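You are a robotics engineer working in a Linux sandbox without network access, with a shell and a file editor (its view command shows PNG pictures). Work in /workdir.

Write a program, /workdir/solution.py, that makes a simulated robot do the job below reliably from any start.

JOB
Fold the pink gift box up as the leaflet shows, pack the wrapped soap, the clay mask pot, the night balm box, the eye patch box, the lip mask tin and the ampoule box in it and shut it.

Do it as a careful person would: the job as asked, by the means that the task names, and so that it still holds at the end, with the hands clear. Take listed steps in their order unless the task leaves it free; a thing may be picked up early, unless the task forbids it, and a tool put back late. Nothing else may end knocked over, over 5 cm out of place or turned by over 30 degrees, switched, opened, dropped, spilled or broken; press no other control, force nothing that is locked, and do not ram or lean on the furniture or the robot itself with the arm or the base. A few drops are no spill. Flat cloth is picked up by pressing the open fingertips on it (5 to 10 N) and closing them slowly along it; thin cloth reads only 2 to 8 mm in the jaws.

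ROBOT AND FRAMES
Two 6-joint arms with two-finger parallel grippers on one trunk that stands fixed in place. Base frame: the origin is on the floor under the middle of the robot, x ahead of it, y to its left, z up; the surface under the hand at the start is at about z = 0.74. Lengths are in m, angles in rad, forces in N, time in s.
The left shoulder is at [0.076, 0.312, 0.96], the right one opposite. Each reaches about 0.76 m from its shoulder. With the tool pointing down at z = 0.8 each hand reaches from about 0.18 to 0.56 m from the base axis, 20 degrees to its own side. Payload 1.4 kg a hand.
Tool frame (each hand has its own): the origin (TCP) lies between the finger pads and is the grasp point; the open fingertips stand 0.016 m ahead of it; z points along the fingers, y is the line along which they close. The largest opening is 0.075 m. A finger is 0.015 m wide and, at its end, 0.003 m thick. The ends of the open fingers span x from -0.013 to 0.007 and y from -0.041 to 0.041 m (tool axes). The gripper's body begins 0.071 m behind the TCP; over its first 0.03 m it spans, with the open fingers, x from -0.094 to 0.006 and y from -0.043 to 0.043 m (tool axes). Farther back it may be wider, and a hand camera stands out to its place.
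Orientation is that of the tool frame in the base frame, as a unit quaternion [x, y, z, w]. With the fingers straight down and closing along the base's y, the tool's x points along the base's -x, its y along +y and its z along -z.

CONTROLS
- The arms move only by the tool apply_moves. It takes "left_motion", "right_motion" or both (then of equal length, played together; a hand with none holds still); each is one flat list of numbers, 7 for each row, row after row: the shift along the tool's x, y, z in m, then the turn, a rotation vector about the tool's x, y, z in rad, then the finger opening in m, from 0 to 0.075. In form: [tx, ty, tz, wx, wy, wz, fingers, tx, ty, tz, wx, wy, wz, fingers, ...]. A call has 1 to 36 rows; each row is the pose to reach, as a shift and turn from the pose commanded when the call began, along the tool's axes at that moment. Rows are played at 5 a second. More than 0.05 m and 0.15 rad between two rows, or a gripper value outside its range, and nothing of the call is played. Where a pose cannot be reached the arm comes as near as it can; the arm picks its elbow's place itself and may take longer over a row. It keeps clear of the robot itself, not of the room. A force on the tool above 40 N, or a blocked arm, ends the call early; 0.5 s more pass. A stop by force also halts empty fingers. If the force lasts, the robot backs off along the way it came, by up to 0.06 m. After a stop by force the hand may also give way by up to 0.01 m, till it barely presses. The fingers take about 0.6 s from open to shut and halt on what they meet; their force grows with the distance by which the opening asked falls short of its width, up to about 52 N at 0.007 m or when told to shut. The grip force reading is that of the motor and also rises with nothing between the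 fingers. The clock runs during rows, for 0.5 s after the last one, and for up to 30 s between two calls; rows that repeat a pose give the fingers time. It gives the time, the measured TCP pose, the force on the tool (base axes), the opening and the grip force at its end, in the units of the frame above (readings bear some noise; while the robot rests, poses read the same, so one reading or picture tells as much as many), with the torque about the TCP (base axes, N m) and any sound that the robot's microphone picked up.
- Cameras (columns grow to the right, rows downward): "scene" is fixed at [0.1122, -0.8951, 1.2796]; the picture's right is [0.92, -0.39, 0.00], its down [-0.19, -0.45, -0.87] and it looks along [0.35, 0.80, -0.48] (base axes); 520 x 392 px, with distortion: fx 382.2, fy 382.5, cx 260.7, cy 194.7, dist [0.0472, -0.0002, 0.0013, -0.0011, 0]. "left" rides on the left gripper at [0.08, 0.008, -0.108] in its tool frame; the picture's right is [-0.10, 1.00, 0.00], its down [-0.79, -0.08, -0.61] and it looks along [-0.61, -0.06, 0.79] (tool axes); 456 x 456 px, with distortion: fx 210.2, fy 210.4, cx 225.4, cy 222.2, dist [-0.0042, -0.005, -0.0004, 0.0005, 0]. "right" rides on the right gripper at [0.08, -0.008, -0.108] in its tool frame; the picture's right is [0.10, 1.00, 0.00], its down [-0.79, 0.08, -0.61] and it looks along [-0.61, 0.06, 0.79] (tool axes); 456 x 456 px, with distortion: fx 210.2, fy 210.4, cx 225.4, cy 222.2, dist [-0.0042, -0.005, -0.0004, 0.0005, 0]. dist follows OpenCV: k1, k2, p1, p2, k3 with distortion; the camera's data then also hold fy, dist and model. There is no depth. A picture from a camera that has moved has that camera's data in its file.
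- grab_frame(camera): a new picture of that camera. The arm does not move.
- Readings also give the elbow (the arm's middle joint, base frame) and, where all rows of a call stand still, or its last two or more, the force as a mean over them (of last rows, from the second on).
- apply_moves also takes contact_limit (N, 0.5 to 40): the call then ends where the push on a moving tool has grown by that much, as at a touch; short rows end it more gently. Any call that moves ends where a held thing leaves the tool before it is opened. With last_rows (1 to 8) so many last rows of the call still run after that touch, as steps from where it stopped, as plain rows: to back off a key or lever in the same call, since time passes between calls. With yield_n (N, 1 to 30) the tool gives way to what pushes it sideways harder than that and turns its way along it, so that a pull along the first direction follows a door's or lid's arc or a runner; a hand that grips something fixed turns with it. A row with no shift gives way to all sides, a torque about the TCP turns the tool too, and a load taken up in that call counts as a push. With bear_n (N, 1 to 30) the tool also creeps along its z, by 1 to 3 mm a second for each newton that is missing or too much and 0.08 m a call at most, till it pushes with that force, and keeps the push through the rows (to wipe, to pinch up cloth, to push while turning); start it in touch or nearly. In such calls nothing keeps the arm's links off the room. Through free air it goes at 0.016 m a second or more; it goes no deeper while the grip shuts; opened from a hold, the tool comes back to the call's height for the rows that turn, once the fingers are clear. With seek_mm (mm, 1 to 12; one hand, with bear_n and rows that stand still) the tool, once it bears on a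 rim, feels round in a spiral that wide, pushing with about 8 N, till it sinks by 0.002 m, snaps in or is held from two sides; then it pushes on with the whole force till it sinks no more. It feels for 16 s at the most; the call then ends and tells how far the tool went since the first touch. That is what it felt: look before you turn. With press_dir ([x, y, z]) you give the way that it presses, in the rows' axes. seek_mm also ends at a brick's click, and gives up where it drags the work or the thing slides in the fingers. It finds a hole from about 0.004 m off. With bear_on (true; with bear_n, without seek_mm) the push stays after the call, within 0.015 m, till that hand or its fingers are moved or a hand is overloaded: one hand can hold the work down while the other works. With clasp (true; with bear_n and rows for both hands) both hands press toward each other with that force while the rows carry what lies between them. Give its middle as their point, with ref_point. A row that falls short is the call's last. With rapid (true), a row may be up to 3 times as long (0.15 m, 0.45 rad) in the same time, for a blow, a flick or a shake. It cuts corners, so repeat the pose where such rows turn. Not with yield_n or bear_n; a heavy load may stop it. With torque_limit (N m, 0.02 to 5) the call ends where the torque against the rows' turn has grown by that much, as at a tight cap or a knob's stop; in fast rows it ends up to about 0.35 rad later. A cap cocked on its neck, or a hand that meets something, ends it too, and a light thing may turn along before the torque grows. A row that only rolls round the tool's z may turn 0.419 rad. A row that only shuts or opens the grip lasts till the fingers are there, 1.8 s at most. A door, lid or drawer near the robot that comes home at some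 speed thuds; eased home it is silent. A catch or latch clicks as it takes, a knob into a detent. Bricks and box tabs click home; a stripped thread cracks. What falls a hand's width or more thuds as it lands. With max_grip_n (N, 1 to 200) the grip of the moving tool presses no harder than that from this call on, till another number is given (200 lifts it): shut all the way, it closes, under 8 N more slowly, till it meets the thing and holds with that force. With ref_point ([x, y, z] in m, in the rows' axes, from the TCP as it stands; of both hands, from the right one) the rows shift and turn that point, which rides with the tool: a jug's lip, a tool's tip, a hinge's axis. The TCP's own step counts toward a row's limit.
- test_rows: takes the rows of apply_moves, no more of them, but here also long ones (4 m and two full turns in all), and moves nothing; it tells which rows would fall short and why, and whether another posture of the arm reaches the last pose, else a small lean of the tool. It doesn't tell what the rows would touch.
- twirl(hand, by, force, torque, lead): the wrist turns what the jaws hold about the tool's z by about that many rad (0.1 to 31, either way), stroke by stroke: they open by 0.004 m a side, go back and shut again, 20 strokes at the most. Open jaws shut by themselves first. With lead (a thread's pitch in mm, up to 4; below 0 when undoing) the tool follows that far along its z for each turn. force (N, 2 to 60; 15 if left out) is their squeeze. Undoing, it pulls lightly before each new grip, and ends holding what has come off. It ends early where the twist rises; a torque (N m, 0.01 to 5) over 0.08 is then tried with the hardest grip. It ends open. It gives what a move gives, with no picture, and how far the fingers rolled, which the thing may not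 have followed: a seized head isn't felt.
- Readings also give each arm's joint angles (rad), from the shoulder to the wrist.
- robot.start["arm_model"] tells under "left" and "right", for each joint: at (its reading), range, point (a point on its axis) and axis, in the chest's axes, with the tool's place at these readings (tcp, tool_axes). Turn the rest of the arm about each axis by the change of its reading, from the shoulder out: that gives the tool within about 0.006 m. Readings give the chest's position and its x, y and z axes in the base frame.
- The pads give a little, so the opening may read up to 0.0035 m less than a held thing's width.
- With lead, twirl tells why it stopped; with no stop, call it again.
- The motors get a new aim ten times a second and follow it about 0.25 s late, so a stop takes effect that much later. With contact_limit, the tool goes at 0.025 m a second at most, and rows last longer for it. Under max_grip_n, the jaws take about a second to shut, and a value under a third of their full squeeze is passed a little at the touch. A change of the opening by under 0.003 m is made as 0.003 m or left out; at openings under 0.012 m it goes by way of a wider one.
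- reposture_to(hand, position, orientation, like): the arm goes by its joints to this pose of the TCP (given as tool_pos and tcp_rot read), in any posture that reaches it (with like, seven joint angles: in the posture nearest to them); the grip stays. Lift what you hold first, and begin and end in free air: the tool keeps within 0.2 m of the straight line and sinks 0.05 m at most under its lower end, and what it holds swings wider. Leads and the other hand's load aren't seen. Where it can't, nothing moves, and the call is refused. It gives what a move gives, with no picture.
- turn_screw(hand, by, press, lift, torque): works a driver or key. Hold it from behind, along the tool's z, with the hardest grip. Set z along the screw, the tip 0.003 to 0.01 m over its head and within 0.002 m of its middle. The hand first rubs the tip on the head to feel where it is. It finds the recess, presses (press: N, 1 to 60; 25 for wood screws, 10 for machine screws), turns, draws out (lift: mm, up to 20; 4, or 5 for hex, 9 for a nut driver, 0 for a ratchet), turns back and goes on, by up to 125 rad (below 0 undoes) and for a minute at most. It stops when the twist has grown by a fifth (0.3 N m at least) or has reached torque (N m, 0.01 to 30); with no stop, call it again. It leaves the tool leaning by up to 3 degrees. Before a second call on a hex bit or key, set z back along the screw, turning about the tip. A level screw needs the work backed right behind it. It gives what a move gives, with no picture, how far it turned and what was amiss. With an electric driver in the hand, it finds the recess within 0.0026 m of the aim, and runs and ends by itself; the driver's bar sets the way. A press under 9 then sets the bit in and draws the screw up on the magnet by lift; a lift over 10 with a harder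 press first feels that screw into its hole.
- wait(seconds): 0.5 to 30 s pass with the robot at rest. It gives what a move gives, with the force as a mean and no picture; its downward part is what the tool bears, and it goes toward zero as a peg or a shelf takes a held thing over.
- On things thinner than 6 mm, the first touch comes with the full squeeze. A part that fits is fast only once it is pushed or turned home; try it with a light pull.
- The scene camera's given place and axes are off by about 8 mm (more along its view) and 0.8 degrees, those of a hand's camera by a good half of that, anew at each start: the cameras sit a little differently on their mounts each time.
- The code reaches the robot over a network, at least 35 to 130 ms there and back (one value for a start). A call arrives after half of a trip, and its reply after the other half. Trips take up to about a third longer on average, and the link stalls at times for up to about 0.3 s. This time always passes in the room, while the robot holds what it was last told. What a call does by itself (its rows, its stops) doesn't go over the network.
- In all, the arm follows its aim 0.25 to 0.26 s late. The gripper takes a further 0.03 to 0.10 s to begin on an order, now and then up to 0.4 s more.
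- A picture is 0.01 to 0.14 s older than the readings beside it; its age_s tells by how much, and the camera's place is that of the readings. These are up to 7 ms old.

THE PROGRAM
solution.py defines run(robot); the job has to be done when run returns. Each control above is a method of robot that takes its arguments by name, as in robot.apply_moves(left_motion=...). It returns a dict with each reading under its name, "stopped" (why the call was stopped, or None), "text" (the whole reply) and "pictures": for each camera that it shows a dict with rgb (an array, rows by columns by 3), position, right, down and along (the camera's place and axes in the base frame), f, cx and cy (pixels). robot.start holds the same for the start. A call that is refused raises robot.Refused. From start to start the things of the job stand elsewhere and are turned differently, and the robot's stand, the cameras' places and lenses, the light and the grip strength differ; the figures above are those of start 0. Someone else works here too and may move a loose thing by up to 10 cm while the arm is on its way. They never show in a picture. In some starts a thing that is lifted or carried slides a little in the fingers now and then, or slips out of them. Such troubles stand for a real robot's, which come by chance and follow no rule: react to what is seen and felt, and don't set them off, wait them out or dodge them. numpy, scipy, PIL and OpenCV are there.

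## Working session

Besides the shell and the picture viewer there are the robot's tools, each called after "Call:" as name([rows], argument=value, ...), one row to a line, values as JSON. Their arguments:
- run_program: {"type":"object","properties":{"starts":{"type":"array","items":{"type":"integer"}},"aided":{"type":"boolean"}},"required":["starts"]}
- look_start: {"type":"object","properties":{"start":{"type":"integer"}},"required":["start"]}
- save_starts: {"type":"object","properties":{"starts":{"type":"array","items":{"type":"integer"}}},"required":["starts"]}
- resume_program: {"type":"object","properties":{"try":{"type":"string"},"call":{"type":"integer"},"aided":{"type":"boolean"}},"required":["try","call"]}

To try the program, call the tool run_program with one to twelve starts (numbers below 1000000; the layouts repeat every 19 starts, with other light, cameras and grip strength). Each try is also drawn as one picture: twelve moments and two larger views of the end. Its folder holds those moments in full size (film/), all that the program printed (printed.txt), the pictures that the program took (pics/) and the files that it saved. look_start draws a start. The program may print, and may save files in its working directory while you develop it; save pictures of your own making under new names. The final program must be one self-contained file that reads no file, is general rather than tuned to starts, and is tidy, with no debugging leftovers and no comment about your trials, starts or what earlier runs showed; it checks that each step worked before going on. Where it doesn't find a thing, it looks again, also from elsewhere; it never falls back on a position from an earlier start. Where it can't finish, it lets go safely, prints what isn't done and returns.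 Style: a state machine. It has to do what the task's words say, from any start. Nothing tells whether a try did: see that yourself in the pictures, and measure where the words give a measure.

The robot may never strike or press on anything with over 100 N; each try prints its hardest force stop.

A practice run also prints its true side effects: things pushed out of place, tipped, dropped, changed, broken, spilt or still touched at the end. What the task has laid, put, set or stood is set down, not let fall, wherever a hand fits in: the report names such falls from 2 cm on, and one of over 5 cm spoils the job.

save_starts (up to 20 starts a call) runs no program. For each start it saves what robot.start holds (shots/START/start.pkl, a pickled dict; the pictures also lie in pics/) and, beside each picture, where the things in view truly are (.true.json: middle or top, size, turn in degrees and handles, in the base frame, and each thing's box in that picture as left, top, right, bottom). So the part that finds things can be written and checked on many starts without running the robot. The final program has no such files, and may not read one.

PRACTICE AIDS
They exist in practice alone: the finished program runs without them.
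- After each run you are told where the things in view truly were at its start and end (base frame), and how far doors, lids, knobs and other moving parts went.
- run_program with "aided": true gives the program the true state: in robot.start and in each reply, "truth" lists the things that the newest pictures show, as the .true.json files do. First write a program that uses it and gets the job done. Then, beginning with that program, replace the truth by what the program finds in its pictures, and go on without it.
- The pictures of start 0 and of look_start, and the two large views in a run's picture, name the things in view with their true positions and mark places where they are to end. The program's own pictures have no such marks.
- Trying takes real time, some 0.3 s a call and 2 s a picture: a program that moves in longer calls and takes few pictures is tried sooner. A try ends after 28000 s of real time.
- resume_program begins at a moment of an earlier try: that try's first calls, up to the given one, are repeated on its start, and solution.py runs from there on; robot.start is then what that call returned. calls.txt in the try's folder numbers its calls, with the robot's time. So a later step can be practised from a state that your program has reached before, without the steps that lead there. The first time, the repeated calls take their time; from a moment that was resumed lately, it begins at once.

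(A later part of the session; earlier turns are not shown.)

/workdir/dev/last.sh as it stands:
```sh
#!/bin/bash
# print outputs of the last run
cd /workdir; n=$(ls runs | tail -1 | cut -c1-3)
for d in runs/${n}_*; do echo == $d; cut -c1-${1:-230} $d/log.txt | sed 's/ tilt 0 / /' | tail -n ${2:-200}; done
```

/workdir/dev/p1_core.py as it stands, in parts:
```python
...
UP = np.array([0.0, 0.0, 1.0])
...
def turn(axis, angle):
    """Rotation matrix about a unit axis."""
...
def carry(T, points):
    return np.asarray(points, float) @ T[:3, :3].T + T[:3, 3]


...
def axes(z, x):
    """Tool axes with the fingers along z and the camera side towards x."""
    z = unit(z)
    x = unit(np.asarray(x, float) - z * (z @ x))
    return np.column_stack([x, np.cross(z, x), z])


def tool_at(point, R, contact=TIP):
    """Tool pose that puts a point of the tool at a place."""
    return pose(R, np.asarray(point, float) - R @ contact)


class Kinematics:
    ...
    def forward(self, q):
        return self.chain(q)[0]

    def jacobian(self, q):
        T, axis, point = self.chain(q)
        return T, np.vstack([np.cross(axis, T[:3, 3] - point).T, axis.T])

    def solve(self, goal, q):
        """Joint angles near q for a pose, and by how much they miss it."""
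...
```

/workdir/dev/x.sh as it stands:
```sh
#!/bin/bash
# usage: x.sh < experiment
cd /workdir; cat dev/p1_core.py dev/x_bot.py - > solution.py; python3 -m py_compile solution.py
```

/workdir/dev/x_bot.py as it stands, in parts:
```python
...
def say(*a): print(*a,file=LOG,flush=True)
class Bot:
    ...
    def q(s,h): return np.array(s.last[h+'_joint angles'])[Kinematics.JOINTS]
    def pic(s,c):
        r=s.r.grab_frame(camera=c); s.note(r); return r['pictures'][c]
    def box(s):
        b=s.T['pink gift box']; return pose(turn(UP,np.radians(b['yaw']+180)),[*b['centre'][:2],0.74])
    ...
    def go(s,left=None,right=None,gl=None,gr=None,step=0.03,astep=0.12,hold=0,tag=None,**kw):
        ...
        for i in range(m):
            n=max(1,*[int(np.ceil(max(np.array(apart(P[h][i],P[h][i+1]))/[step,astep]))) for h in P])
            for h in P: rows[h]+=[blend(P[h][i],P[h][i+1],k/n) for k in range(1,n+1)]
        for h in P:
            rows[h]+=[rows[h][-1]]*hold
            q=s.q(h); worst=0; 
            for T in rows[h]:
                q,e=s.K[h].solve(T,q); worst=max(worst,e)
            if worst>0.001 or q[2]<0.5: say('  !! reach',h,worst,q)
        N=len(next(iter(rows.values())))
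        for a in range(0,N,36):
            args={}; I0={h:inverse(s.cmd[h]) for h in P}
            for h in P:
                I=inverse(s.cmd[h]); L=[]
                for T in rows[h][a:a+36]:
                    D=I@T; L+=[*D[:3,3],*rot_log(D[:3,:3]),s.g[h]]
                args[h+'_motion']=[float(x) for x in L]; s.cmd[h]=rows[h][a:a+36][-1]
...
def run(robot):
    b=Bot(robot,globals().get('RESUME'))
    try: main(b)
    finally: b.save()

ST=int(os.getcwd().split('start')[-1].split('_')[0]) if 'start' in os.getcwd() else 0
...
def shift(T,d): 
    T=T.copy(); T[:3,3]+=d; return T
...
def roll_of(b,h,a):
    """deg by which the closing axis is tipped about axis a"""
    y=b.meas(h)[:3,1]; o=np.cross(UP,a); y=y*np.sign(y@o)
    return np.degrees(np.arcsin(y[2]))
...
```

View /workdir/v/all0.png

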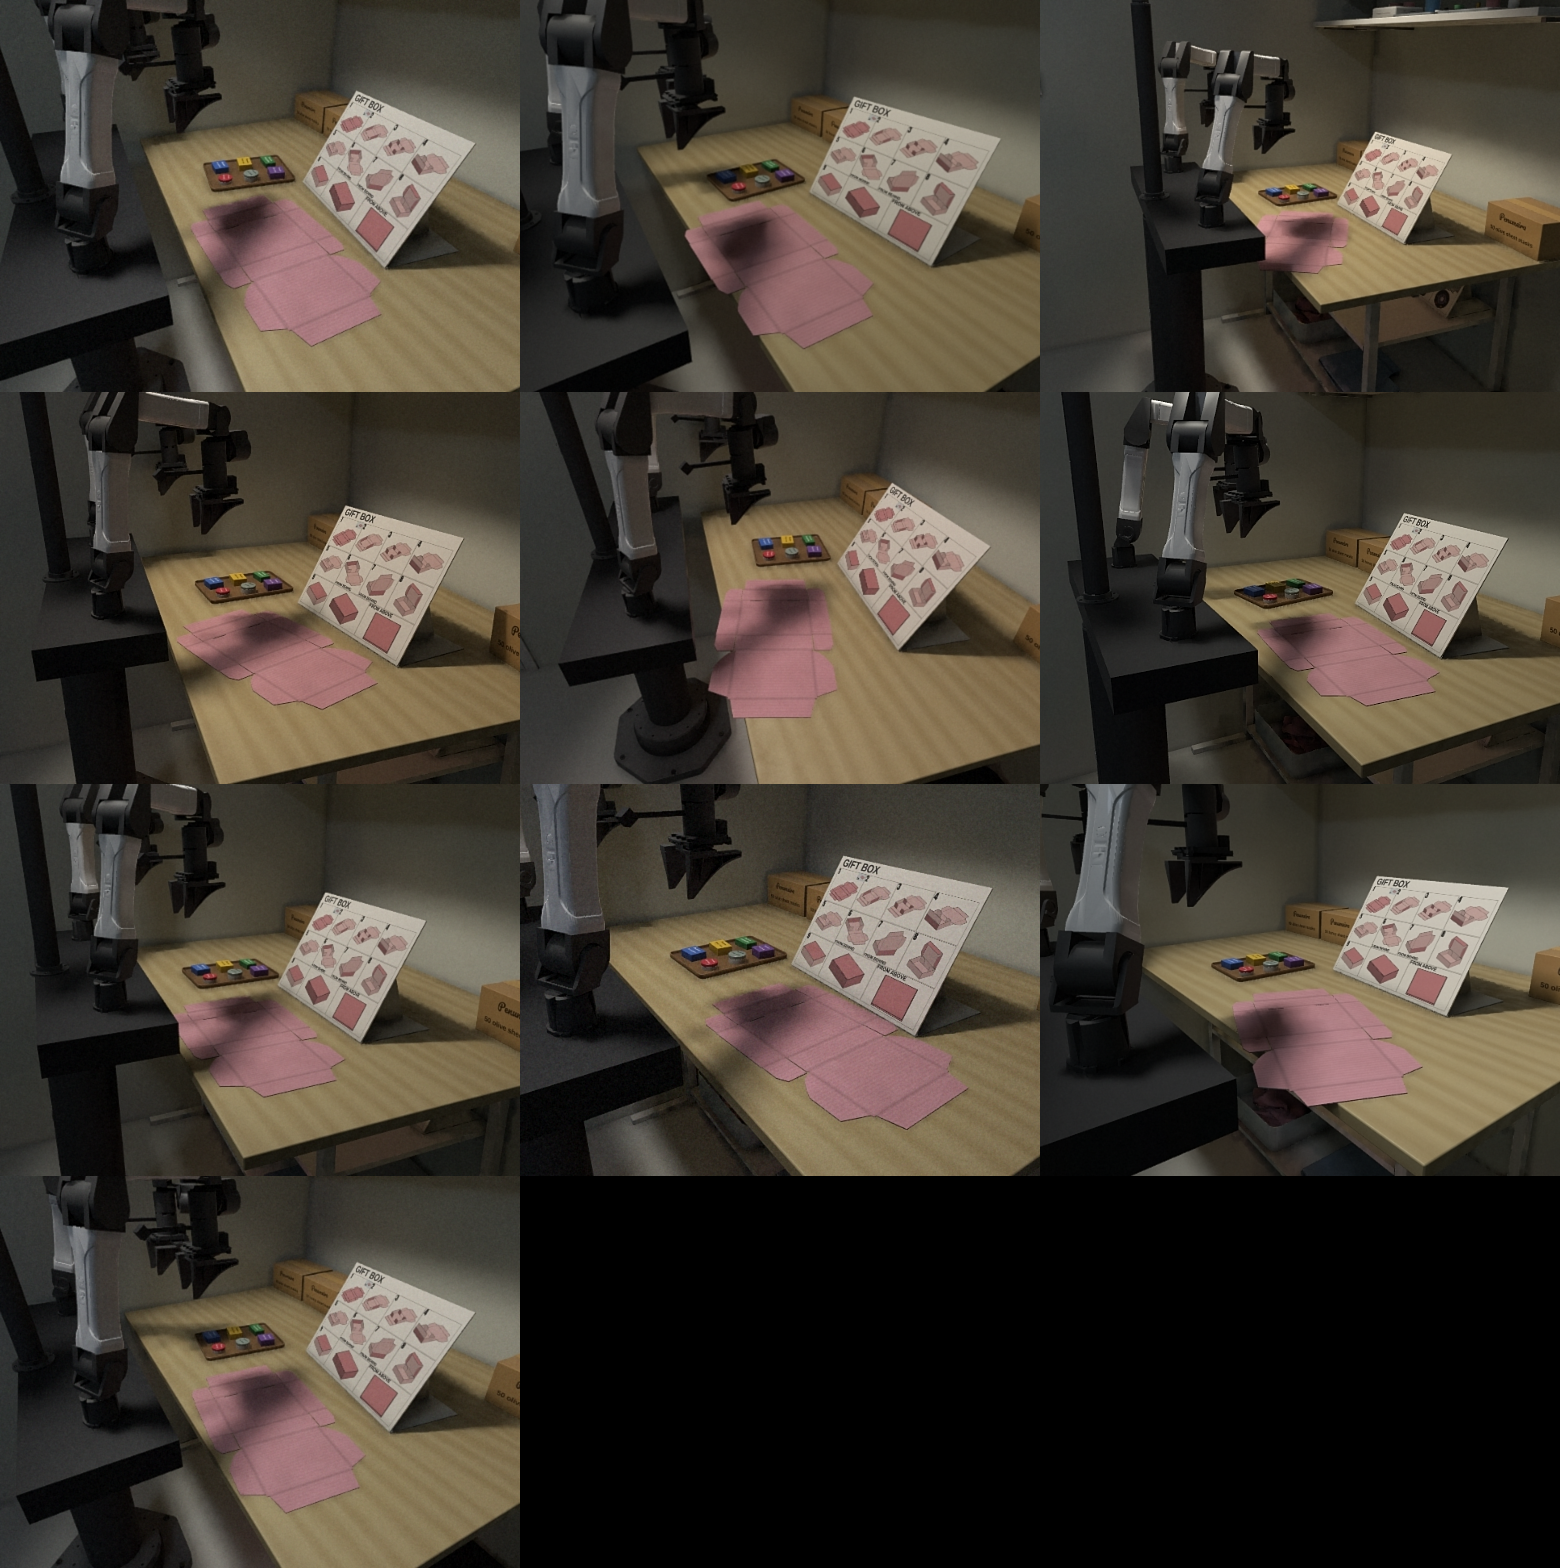

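```bash
cd /workdir && python3 - <<'EOF'
s=open('dev/x_bot.py').read()
s=s.replace("if worst>0.001 or q[2]<0.5: say('  !! reach',h,worst,q)","if worst>0.001 or q[2]<0.45: raise RuntimeError(f'reach {h} {worst:.3f} {q}')")
s=s.replace("""    try: main(b)
""","""    try: main(b)
    except RuntimeError as e: say('ERR',e,b.n)
""")
s+='''
KJ=np.array([180,330,160,20,10,10.])
def loaded(b,h,T,point,force):
    """command that makes the tool stand at T while force acts on it at point"""
    K=b.K[h]; q,m=K.solve(T,b.q(h))
    if m>0.001: raise RuntimeError(f'reach(load) {h} {m:.3f} {q}')
    _,J=K.jacobian(q); w=np.r_[force,np.cross(point-T[:3,3],force)]
    return K.forward(q-J.T@w/KJ)
def claw(b,h,H,o,cam,p,t0,phi,ang,close=None,N=22,f=7,L=0.052,dz=-0.0008,pitch=0,log=True):
    a=np.cross(o,UP); R0=axes(-UP,cam); sg=np.sign(R0[:,1]@o); R0=R0@turn([0,1,0],np.radians(pitch)); pin=H-(p+0.003)*o+UP*dz
    cx=0.007 if pitch<-2 else -0.004 if pitch>2 else 0.0015
    def at(r,w): return tool_at(pin,turn(a,np.radians(r))@R0,np.array([cx,-sg*(w/2+0.003),0.016]))
    def s(t): 
        if log: say(f"  {t} ang {ang():.1f} w {b.last[h+'_gripper_width']*1000:.1f} g {b.last[h+'_grip_force']} F {b.last[h+'_force']} roll {roll_of(b,h,-a):.1f} box {b.T['pink gift box']['centre'][:2]}")
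    flat=t0<4; r0=-2 if flat else 1.0; w=0.0745
    gap=0.0745-p-L*np.cos(np.radians(t0)); pin=pin+o*0.0
    T=at(r0,w); b.go(**{h:shift(T,UP*(0.02+L*np.sin(np.radians(min(t0,90))))),'g'+h[0]:w})
    b.go(**{h:shift(T,UP*0.008)},hold=1)
    where=lambda r: pin+o*0.037*np.clip((0-r)/2,0,1) if flat else pin
    b.go(**{h:loaded(b,h,T,where(r0),UP*N)},step=0.004,astep=0.03,hold=1); s('down')
    w=0.0745-max(gap,0)
    b.go(**{h:loaded(b,h,at(r0,w),where(r0),UP*N),'g'+h[0]:0.0},step=0.002,hold=5,max_grip_n=f); s('sq')
    r=r0
    for top in list(range(12,phi,11))+[phi]:
        w=b.last[h+'_gripper_width']
        b.go(**{h:[loaded(b,h,at(x,w),where(x),UP*N) for x in np.linspace(r,top,int((top-r)/2)+1)[1:]]}); s(top); r=top
        if b.last[h+'_gripper_width']<w-0.012: break
    for w in close or []:
        w0=b.last[h+'_gripper_width']
        if w>w0-0.003: continue
        b.go(**{h:loaded(b,h,at(r,w),pin,UP*N),'g'+h[0]:w},step=0.004,hold=1,max_grip_n=10); s(f'close {w}')
    w=b.last[h+'_gripper_width']; b.go(**{h:shift(at(r,w),UP*0.004)},hold=0)
    b.go(**{h:shift(at(r,0.0745),UP*0.006),'g'+h[0]:0.0745},hold=1,max_grip_n=200)
    b.go(**{h:[shift(at(r,0.0745),UP*0.05),shift(at(0,0.0745),UP*0.07)]}); s('free')
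'''
open('dev/x_bot.py','w').write(s)
EOF
dev/x.sh <<'EOF'
def main(b):
    k=ST//19; sg=[-1,1][k]; name=['right side','left side'][k]; h='right'
    def ang():
        return b.T[name]['now']
    B=b.box(); b.go(right=tool_at(carry(B,[sg*0.1,-0.02,0.1]),axes(-UP,-B[:3,1]))); b.pic('right')
    for rep in range(5):
        B=b.box(); t0=ang(); p=min(0.054,0.069-0.052*np.cos(np.radians(t0)))
        say('cycle',rep,'t0',t0,'p',round(p,3))
        claw(b,h,carry(B,[sg*0.096,-0.02,0.002]),sg*B[:3,0],-B[:3,1],p,t0,(34 if k else 30) if p<0.04 else 22,ang,close=None if t0<20 else [0.056,0.048,0.04,0.032,0.024])
        if ang()>85: break
    b.pic('scene')
EOF
```

```text
(no output)
```

Call:
run_program(starts=[0,19], aided=true)

```text
start 0: the program ran to its end; ended at 96 s after 58 calls; force stops 0; side effects: none; picture: runs/018_start0/film.png
truly, at the start (base frame, m): pink gift box middle [0.423, -0.202, 0.741], turned -176.0 degrees; wrapped soap middle [0.517, 0.177, 0.755], turned -103.0 degrees; pink gift box inside top [0.423, -0.203, 0.742], turned -176.0 degrees; clay mask pot middle [0.505, 0.088, 0.755], turned -86.0 degrees; night balm box middle [0.585, 0.077, 0.755], turned -104.0 degrees; eye patch box middle [0.438, 0.188, 0.754], turned -94.0 degrees; lip mask tin middle [0.426, 0.099, 0.753], turned -107.0 degrees; ampoule box middle [0.597, 0.166, 0.753], turned -95.0 degrees; pink gift box right front ear middle [0.294, -0.11, 0.741], turned to -0.0 degrees (shut 90.0, open 0.0); pink gift box inner wall middle [0.411, -0.045, 0.741], turned to -0.0 degrees (shut 90.0, open 0.0); pink gift box wall top middle [0.414, -0.073, 0.741], turned to -0.0 degrees (shut 90.0, open 0.0); pink gift box front wall middle [0.416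, -0.101, 0.741], turned to -0.0 degrees (shut 90.0, open 0.0); pink gift box right side middle [0.301, -0.211, 0.741], turned to 0.0 degrees (shut 90.0, open 0.0); pink gift box right back ear middle [0.309, -0.31, 0.741], turned to 0.0 degrees (shut 90.0, open 0.0); pink gift box left front ear middle [0.537, -0.092, 0.741], turned to -0.0 degrees (shut 90.0, open 0.0); pink gift box back wall middle [0.43, -0.302, 0.741], turned to -0.0 degrees (shut 90.0, open 0.0)
truly, at the end (base frame, m): pink gift box middle [0.481, -0.204, 0.741], turned -179.0 degrees; wrapped soap middle [0.517, 0.177, 0.755], turned -103.0 degrees; pink gift box inside top [0.481, -0.205, 0.742], turned -179.0 degrees; clay mask pot middle [0.505, 0.088, 0.755], turned -86.0 degrees; night balm box middle [0.585, 0.077, 0.755], turned -104.0 degrees; eye patch box middle [0.438, 0.188, 0.754], turned -94.0 degrees; lip mask tin middle [0.426, 0.099, 0.753], turned -107.0 degrees; ampoule box middle [0.597, 0.166, 0.753], turned -95.0 degrees; pink gift box right side middle [0.363, -0.205, 0.755], turned to 32.9 degrees (shut 90.0, open 0.0); pink gift box right back ear middle [0.364, -0.305, 0.755], turned to 0.0 degrees (shut 90.0, open 0.0); pink gift box right front ear middle [0.362, -0.104, 0.755], turned to -0.0 degrees (shut 90.0, open 0.0); pink gift box back wall middle [0.482, -0.304, 0.741], turned to 0.0 degrees (shut 90.0, open 0.0); pink gift box right lid wing middle [0.371, -0.406, 0.741], turned to 0.0 degrees (shut 90.0, open 0.0); pink gift box front wall middle [0.479, -0.103, 0.741], turned to 0.1 degrees (shut 90.0, open 0.0); pink gift box wall top middle [0.479, -0.074, 0.741], turned to -0.0 degrees (shut 90.0, open 0.0); pink gift box lid middle [0.483, -0.401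, 0.741], turned to -0.0 degrees (shut 90.0, open 0.0)
truly, parts that move: pink gift box right front ear turns from 90 (shut) to 0 (open) degrees: -0 at the start, -0 to -0 on the way, -0 at the end; pink gift box inner wall turns from 90 (shut) to 0 (open) degrees: -0 at the start, -0 to -0 on the way, -0 at the end; pink gift box wall top turns from 90 (shut) to 0 (open) degrees: -0 at the start, -0 to -0 on the way, -0 at the end; pink gift box front wall turns from 90 (shut) to 0 (open) degrees: -0 at the start, -0 to 0.2 on the way, 0.1 at the end; pink gift box right side turns from 90 (shut) to 0 (open) degrees: 0 at the start, 0 to 63.4 on the way, 32.9 at the end; pink gift box right back ear turns from 90 (shut) to 0 (open) degrees: 0 at the start, 0 to 0 on the way, 0 at the end; pink gift box left front ear turns from 90 (shut) to 0 (open) degrees: -0 at the start, -0 to -0 on the way, -0 at the end; pink gift box back wall turns from 90 (shut) to 0 (open) degrees: -0 at the start, -0 to 0.1 on the way, 0 at the end

start 19: the program ran to its end; ended at 72 s after 46 calls; force stops 1, the hardest at 40 N; side effects: none; picture: runs/018_start19/film.png
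truly, at the start (base frame, m): pink gift box middle [0.423, -0.202, 0.741], turned -176.0 degrees; wrapped soap middle [0.517, 0.177, 0.755], turned -103.0 degrees; pink gift box inside top [0.423, -0.203, 0.742], turned -176.0 degrees; clay mask pot middle [0.505, 0.088, 0.755], turned -86.0 degrees; night balm box middle [0.585, 0.077, 0.755], turned -104.0 degrees; eye patch box middle [0.438, 0.188, 0.754], turned -94.0 degrees; lip mask tin middle [0.426, 0.099, 0.753], turned -107.0 degrees; ampoule box middle [0.597, 0.166, 0.753], turned -95.0 degrees; pink gift box right front ear middle [0.294, -0.11, 0.741], turned to -0.0 degrees (shut 90.0, open 0.0); pink gift box right side middle [0.301, -0.211, 0.741], turned to 0.0 degrees (shut 90.0, open 0.0); pink gift box wall top middle [0.414, -0.073, 0.741], turned to -0.0 degrees (shut 90.0, open 0.0); pink gift box front wall middle [0.416, -0.101, 0.741], turned to -0.0 degrees (shut 90.0, open 0.0); pink gift box inner wall middle [0.411, -0.045, 0.741], turned to -0.0 degrees (shut 90.0, open 0.0); pink gift box right back ear middle [0.309, -0.31, 0.741], turned to 0.0 degrees (shut 90.0, open 0.0); pink gift box back wall middle [0.43, -0.302, 0.741], turned to -0.0 degrees (shut 90.0, open 0.0); pink gift box left front ear middle [0.537, -0.092, 0.741], turned to -0.0 degrees (shut 90.0, open 0.0)
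truly, at the end (base frame, m): pink gift box middle [0.406, -0.203, 0.741], turned -175.0 degrees; wrapped soap middle [0.517, 0.177, 0.755], turned -103.0 degrees; pink gift box inside top [0.406, -0.204, 0.742], turned -175.0 degrees; clay mask pot middle [0.505, 0.088, 0.755], turned -86.0 degrees; night balm box middle [0.585, 0.077, 0.755], turned -104.0 degrees; eye patch box middle [0.438, 0.188, 0.754], turned -94.0 degrees; lip mask tin middle [0.426, 0.099, 0.753], turned -107.0 degrees; ampoule box middle [0.597, 0.166, 0.753], turned -95.0 degrees; pink gift box left side middle [0.528, -0.192, 0.744], turned to 5.7 degrees (shut 90.0, open 0.0); pink gift box left back ear middle [0.537, -0.291, 0.744], turned to 0.7 degrees (shut 90.0, open 0.0); pink gift box left front ear middle [0.518, -0.091, 0.744], turned to 0.1 degrees (shut 90.0, open 0.0); pink gift box back wall middle [0.416, -0.303, 0.741], turned to -0.0 degrees (shut 90.0, open 0.0); gift box leaflet middle [0.721, -0.209, 0.873], turned -94.0 degrees; pink gift box front wall middle [0.397, -0.103, 0.741], turned to 0.0 degrees (shut 90.0, open 0.0); pink gift box left lid wing middle [0.537, -0.393, 0.741], turned to 0.5 degrees (shut 90.0, open 0.0); pink gift box wall top middle [0.394, -0.074, 0.741], turned to -0.0 degrees (shut 90.0, open 0.0)
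truly, parts that move: pink gift box right front ear turns from 90 (shut) to 0 (open) degrees: -0 at the start, -0 to -0 on the way, -0 at the end; pink gift box right side turns from 90 (shut) to 0 (open) degrees: 0 at the start, 0 to 0 on the way, 0 at the end; pink gift box wall top turns from 90 (shut) to 0 (open) degrees: -0 at the start, -0 to -0 on the way, -0 at the end; pink gift box front wall turns from 90 (shut) to 0 (open) degrees: -0 at the start, -0 to 0.1 on the way, 0 at the end; pink gift box inner wall turns from 90 (shut) to 0 (open) degrees: -0 at the start, -0 to -0 on the way, -0 at the end; pink gift box right back ear turns from 90 (shut) to 0 (open) degrees: 0 at the start, 0 to 0 on the way, 0 at the end; pink gift box back wall turns from 90 (shut) to 0 (open) degrees: -0 at the start, -0 to 0.1 on the way, -0 at the end; pink gift box left front ear turns from 90 (shut) to 0 (open) degrees: -0 at the start, -0 to 0.1 on the way, 0.1 at the end
```

```bash
cd /workdir && dev/last.sh 150
```

```text
== runs/018_start0
cycle 0 t0 0.0 p 0.017
  down ang 0.0 w 74.6 g 0.0 F [-3.4, 0.0, 27.8] roll 0.1 box [0.423, -0.202]
  sq ang 0.2 w 62.1 g 6.1 F [-3.4, 3.1, 27.8] roll 1.0 box [0.422, -0.202]
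  12 ang 18.3 w 61.4 g 5.1 F [1.5, 1.2, 21.5] roll -13.4 box [0.423, -0.202]
  23 ang 5.3 w 48.6 g 0.0 F [-2.1, -0.9, 14.3] roll -23.3 box [0.422, -0.201]
  free ang 5.3 w 74.6 g 0.0 F [3.1, 0.3, -0.4] roll -1.9 box [0.422, -0.201]
cycle 1 t0 5.3 p 0.017
  down ang 5.3 w 74.4 g 0.0 F [0.3, 0.2, 27.8] roll -3.7 box [0.422, -0.201]
  sq ang 5.6 w 59.5 g 5.8 F [-0.9, 0.4, 26.0] roll -3.2 box [0.421, -0.201]
  12 ang 18.7 w 57.2 g 9.2 F [-1.2, 0.7, 22.0] roll -13.9 box [0.422, -0.201]
  23 ang 31.4 w 56.4 g 4.8 F [-2.7, -0.5, 16.4] roll -24.8 box [0.422, -0.201]
  30 ang 11.3 w 29.9 g 0.0 F [1.3, -0.7, 8.3] roll -30.3 box [0.425, -0.2]
  free ang 11.3 w 74.4 g 0.0 F [2.9, 0.3, -1.3] roll -2.2 box [0.429, -0.199]
cycle 2 t0 11.3 p 0.018
  down ang 11.3 w 74.1 g 0.1 F [-1.0, 1.4, 28.3] roll -4.1 box [0.429, -0.199]
  sq ang 11.4 w 59.3 g 6.3 F [0.2, 0.3, 27.8] roll -3.3 box [0.428, -0.199]
  12 ang 25.1 w 58.5 g 4.1 F [-1.3, 1.6, 23.0] roll -14.1 box [0.428, -0.199]
  23 ang 38.7 w 57.2 g 3.1 F [-2.9, -0.5, 17.1] roll -25.3 box [0.428, -0.199]
  30 ang 46.9 w 56.2 g 3.5 F [-4.6, 0.2, 14.8] roll -32.2 box [0.428, -0.199]
  free ang 20.2 w 74.9 g 0.1 F [3.3, 1.5, -1.6] roll -2.0 box [0.437, -0.198]
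cycle 3 t0 20.2 p 0.02
  down ang 20.2 w 74.6 g 0.1 F [-0.7, 1.3, 27.3] roll -3.9 box [0.437, -0.198]
  sq ang 20.5 w 60.1 g 7.7 F [-1.1, 0.8, 26.1] roll -3.5 box [0.436, -0.198]
  12 ang 34.0 w 56.2 g 5.2 F [-2.0, 1.3, 22.4] roll -14.2 box [0.437, -0.198]
  23 ang 42.0 w 49.4 g 4.3 F [-1.4, 1.3, 13.6] roll -25.7 box [0.441, -0.198]
  30 ang 49.0 w 47.1 g 9.0 F [-3.7, 0.6, 11.9] roll -33.2 box [0.442, -0.198]
  close 0.04 ang 50.2 w 47.1 g 9.3 F [-8.8, -2.2, 11.9] roll -34.3 box [0.442, -0.198]
  close 0.032 ang 51.0 w 46.8 g 7.8 F [0.8, 2.3, 12.8] roll -35.1 box [0.443, -0.198]
  close 0.024 ang 51.6 w 46.8 g 8.5 F [-8.3, -0.2, 15.7] roll -35.7 box [0.444, -0.198]
  free ang 26.0 w 74.6 g 0.0 F [4.2, 1.2, -1.5] roll -1.1 box [0.461, -0.201]
cycle 4 t0 26.0 p 0.022
  down ang 26.0 w 74.4 g 0.1 F [0.2, 0.7, 28.9] roll -4.1 box [0.461, -0.201]
  sq ang 26.1 w 60.3 g 10.1 F [-1.5, -0.6, 26.8] roll -3.3 box [0.46, -0.2]
  12 ang 39.6 w 53.0 g 7.4 F [-1.1, 1.3, 23.4] roll -14.1 box [0.462, -0.2]
  23 ang 51.7 w 49.1 g 5.1 F [-3.4, 0.4, 15.7] roll -25.7 box [0.463, -0.2]
  30 ang 58.3 w 43.7 g 10.9 F [-7.0, 0.0, 13.5] roll -33.1 box [0.467, -0.201]
  close 0.04 ang 59.4 w 43.7 g 10.5 F [-7.7, -1.1, 14.7] roll -34.5 box [0.467, -0.201]
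  close 0.032 ang 60.5 w 43.4 g 9.5 F [-0.5, -0.1, 14.7] roll -35.4 box [0.467, -0.201]
  close 0.024 ang 61.0 w 43.4 g 9.6 F [-7.6, -0.8, 15.9] roll -35.9 box [0.467, -0.201]
  free ang 32.9 w 74.6 g 0.0 F [3.5, -0.1, -0.9] roll -2.4 box [0.481, -0.204]
== runs/018_start19
cycle 0 t0 0.0 p 0.017
  down ang 0.0 w 74.7 g 0.1 F [-0.9, 1.2, 27.1] roll 3.1 box [0.423, -0.202]
  sq ang -0.0 w 64.2 g 9.3 F [3.7, 1.3, 23.5] roll 2.0 box [0.423, -0.202]
  12 ang 17.9 w 63.2 g 4.8 F [2.3, -0.4, 23.2] roll -12.0 box [0.423, -0.202]
  23 ang 4.3 w 43.1 g 0.1 F [-0.2, -0.3, 23.6] roll -21.6 box [0.422, -0.202]
  free ang 4.3 w 74.1 g 0.1 F [-6.2, -2.4, -0.2] roll -3.2 box [0.421, -0.202]
cycle 1 t0 4.3 p 0.017
  down ang 4.3 w 74.1 g 0.0 F [-1.2, 0.0, 23.7] roll -0.0 box [0.421, -0.202]
  sq ang 5.6 w 72.8 g 9.5 F [3.5, 1.7, 23.1] roll -0.4 box [0.421, -0.202]
  12 ang 19.5 w 69.4 g 7.8 F [0.1, 0.2, 26.4] roll -10.8 box [0.421, -0.202]
#17 None r: tip [ 531.  -208.3  753.8] err [0. 0. 0.] F [-4.6, -1.3, 6.3] w 64.8  stopped in row 5 (right hand): the force on the tool passed  box [0.
  23 ang 30.3 w 64.8 g 2.0 F [-4.6, -1.3, 6.3] roll -20.7 box [0.419, -0.203]
  34 ang 10.0 w 34.1 g 0.1 F [-3.6, -1.0, 24.5] roll -31.2 box [0.415, -0.203]
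  free ang 10.0 w 74.1 g 0.0 F [-5.3, -1.5, -1.0] roll -2.1 box [0.413, -0.204]
cycle 2 t0 10.0 p 0.018
  down ang 0.4 w 73.5 g 0.1 F [-6.0, -0.6, 29.1] roll 1.0 box [0.413, -0.203]
  sq ang -0.0 w 68.2 g 5.4 F [0.6, 0.2, 28.9] roll 0.3 box [0.413, -0.203]
  12 ang 6.3 w 27.0 g 0.0 F [-2.7, 0.5, 29.9] roll -7.2 box [0.414, -0.203]
  free ang 6.3 w 74.7 g 0.1 F [-6.5, -0.4, 0.4] roll -1.5 box [0.41, -0.203]
cycle 3 t0 6.3 p 0.017
  down ang 0.5 w 74.1 g 0.0 F [-3.7, -0.1, 28.6] roll 1.0 box [0.411, -0.203]
  sq ang -0.0 w 61.4 g 3.9 F [0.2, 1.1, 28.6] roll 0.2 box [0.411, -0.203]
  12 ang 5.9 w 3.4 g 0.1 F [-7.6, 2.8, 32.6] roll -6.0 box [0.412, -0.202]
  free ang 5.9 w 74.7 g 0.1 F [-7.5, -2.1, 1.0] roll -0.5 box [0.406, -0.203]
cycle 4 t0 5.9 p 0.017
  down ang 0.4 w 74.4 g 0.0 F [-5.0, -1.2, 27.1] roll 0.7 box [0.405, -0.203]
  sq ang -0.0 w 66.0 g 5.8 F [-3.4, -0.6, 27.0] roll 0.3 box [0.405, -0.203]
  12 ang 5.7 w 44.0 g 0.0 F [-1.0, 0.4, 27.6] roll -8.5 box [0.406, -0.203]
  free ang 5.7 w 75.0 g 0.1 F [-6.4, -1.2, 0.3] roll -1.5 box [0.406, -0.203]
```

```bash
cd /workdir; ls; ls dev; wc -l dev/*
```

```text
__pycache__
dev
pics
runs
shots
solution.py
start0
v
an1.py
an2.py
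base0.py
fitk.py
fitk2.py
kin0.py
last.sh
mont.py
p1_core.py
rect.py
x.sh
x_bot.py
   15 dev/an1.py
   17 dev/an2.py
   29 dev/base0.py
   20 dev/fitk.py
   10 dev/fitk2.py
   29 dev/kin0.py
    4 dev/last.sh
   14 dev/mont.py
  125 dev/p1_core.py
   22 dev/rect.py
    3 dev/x.sh
  135 dev/x_bot.py
  423 total
```

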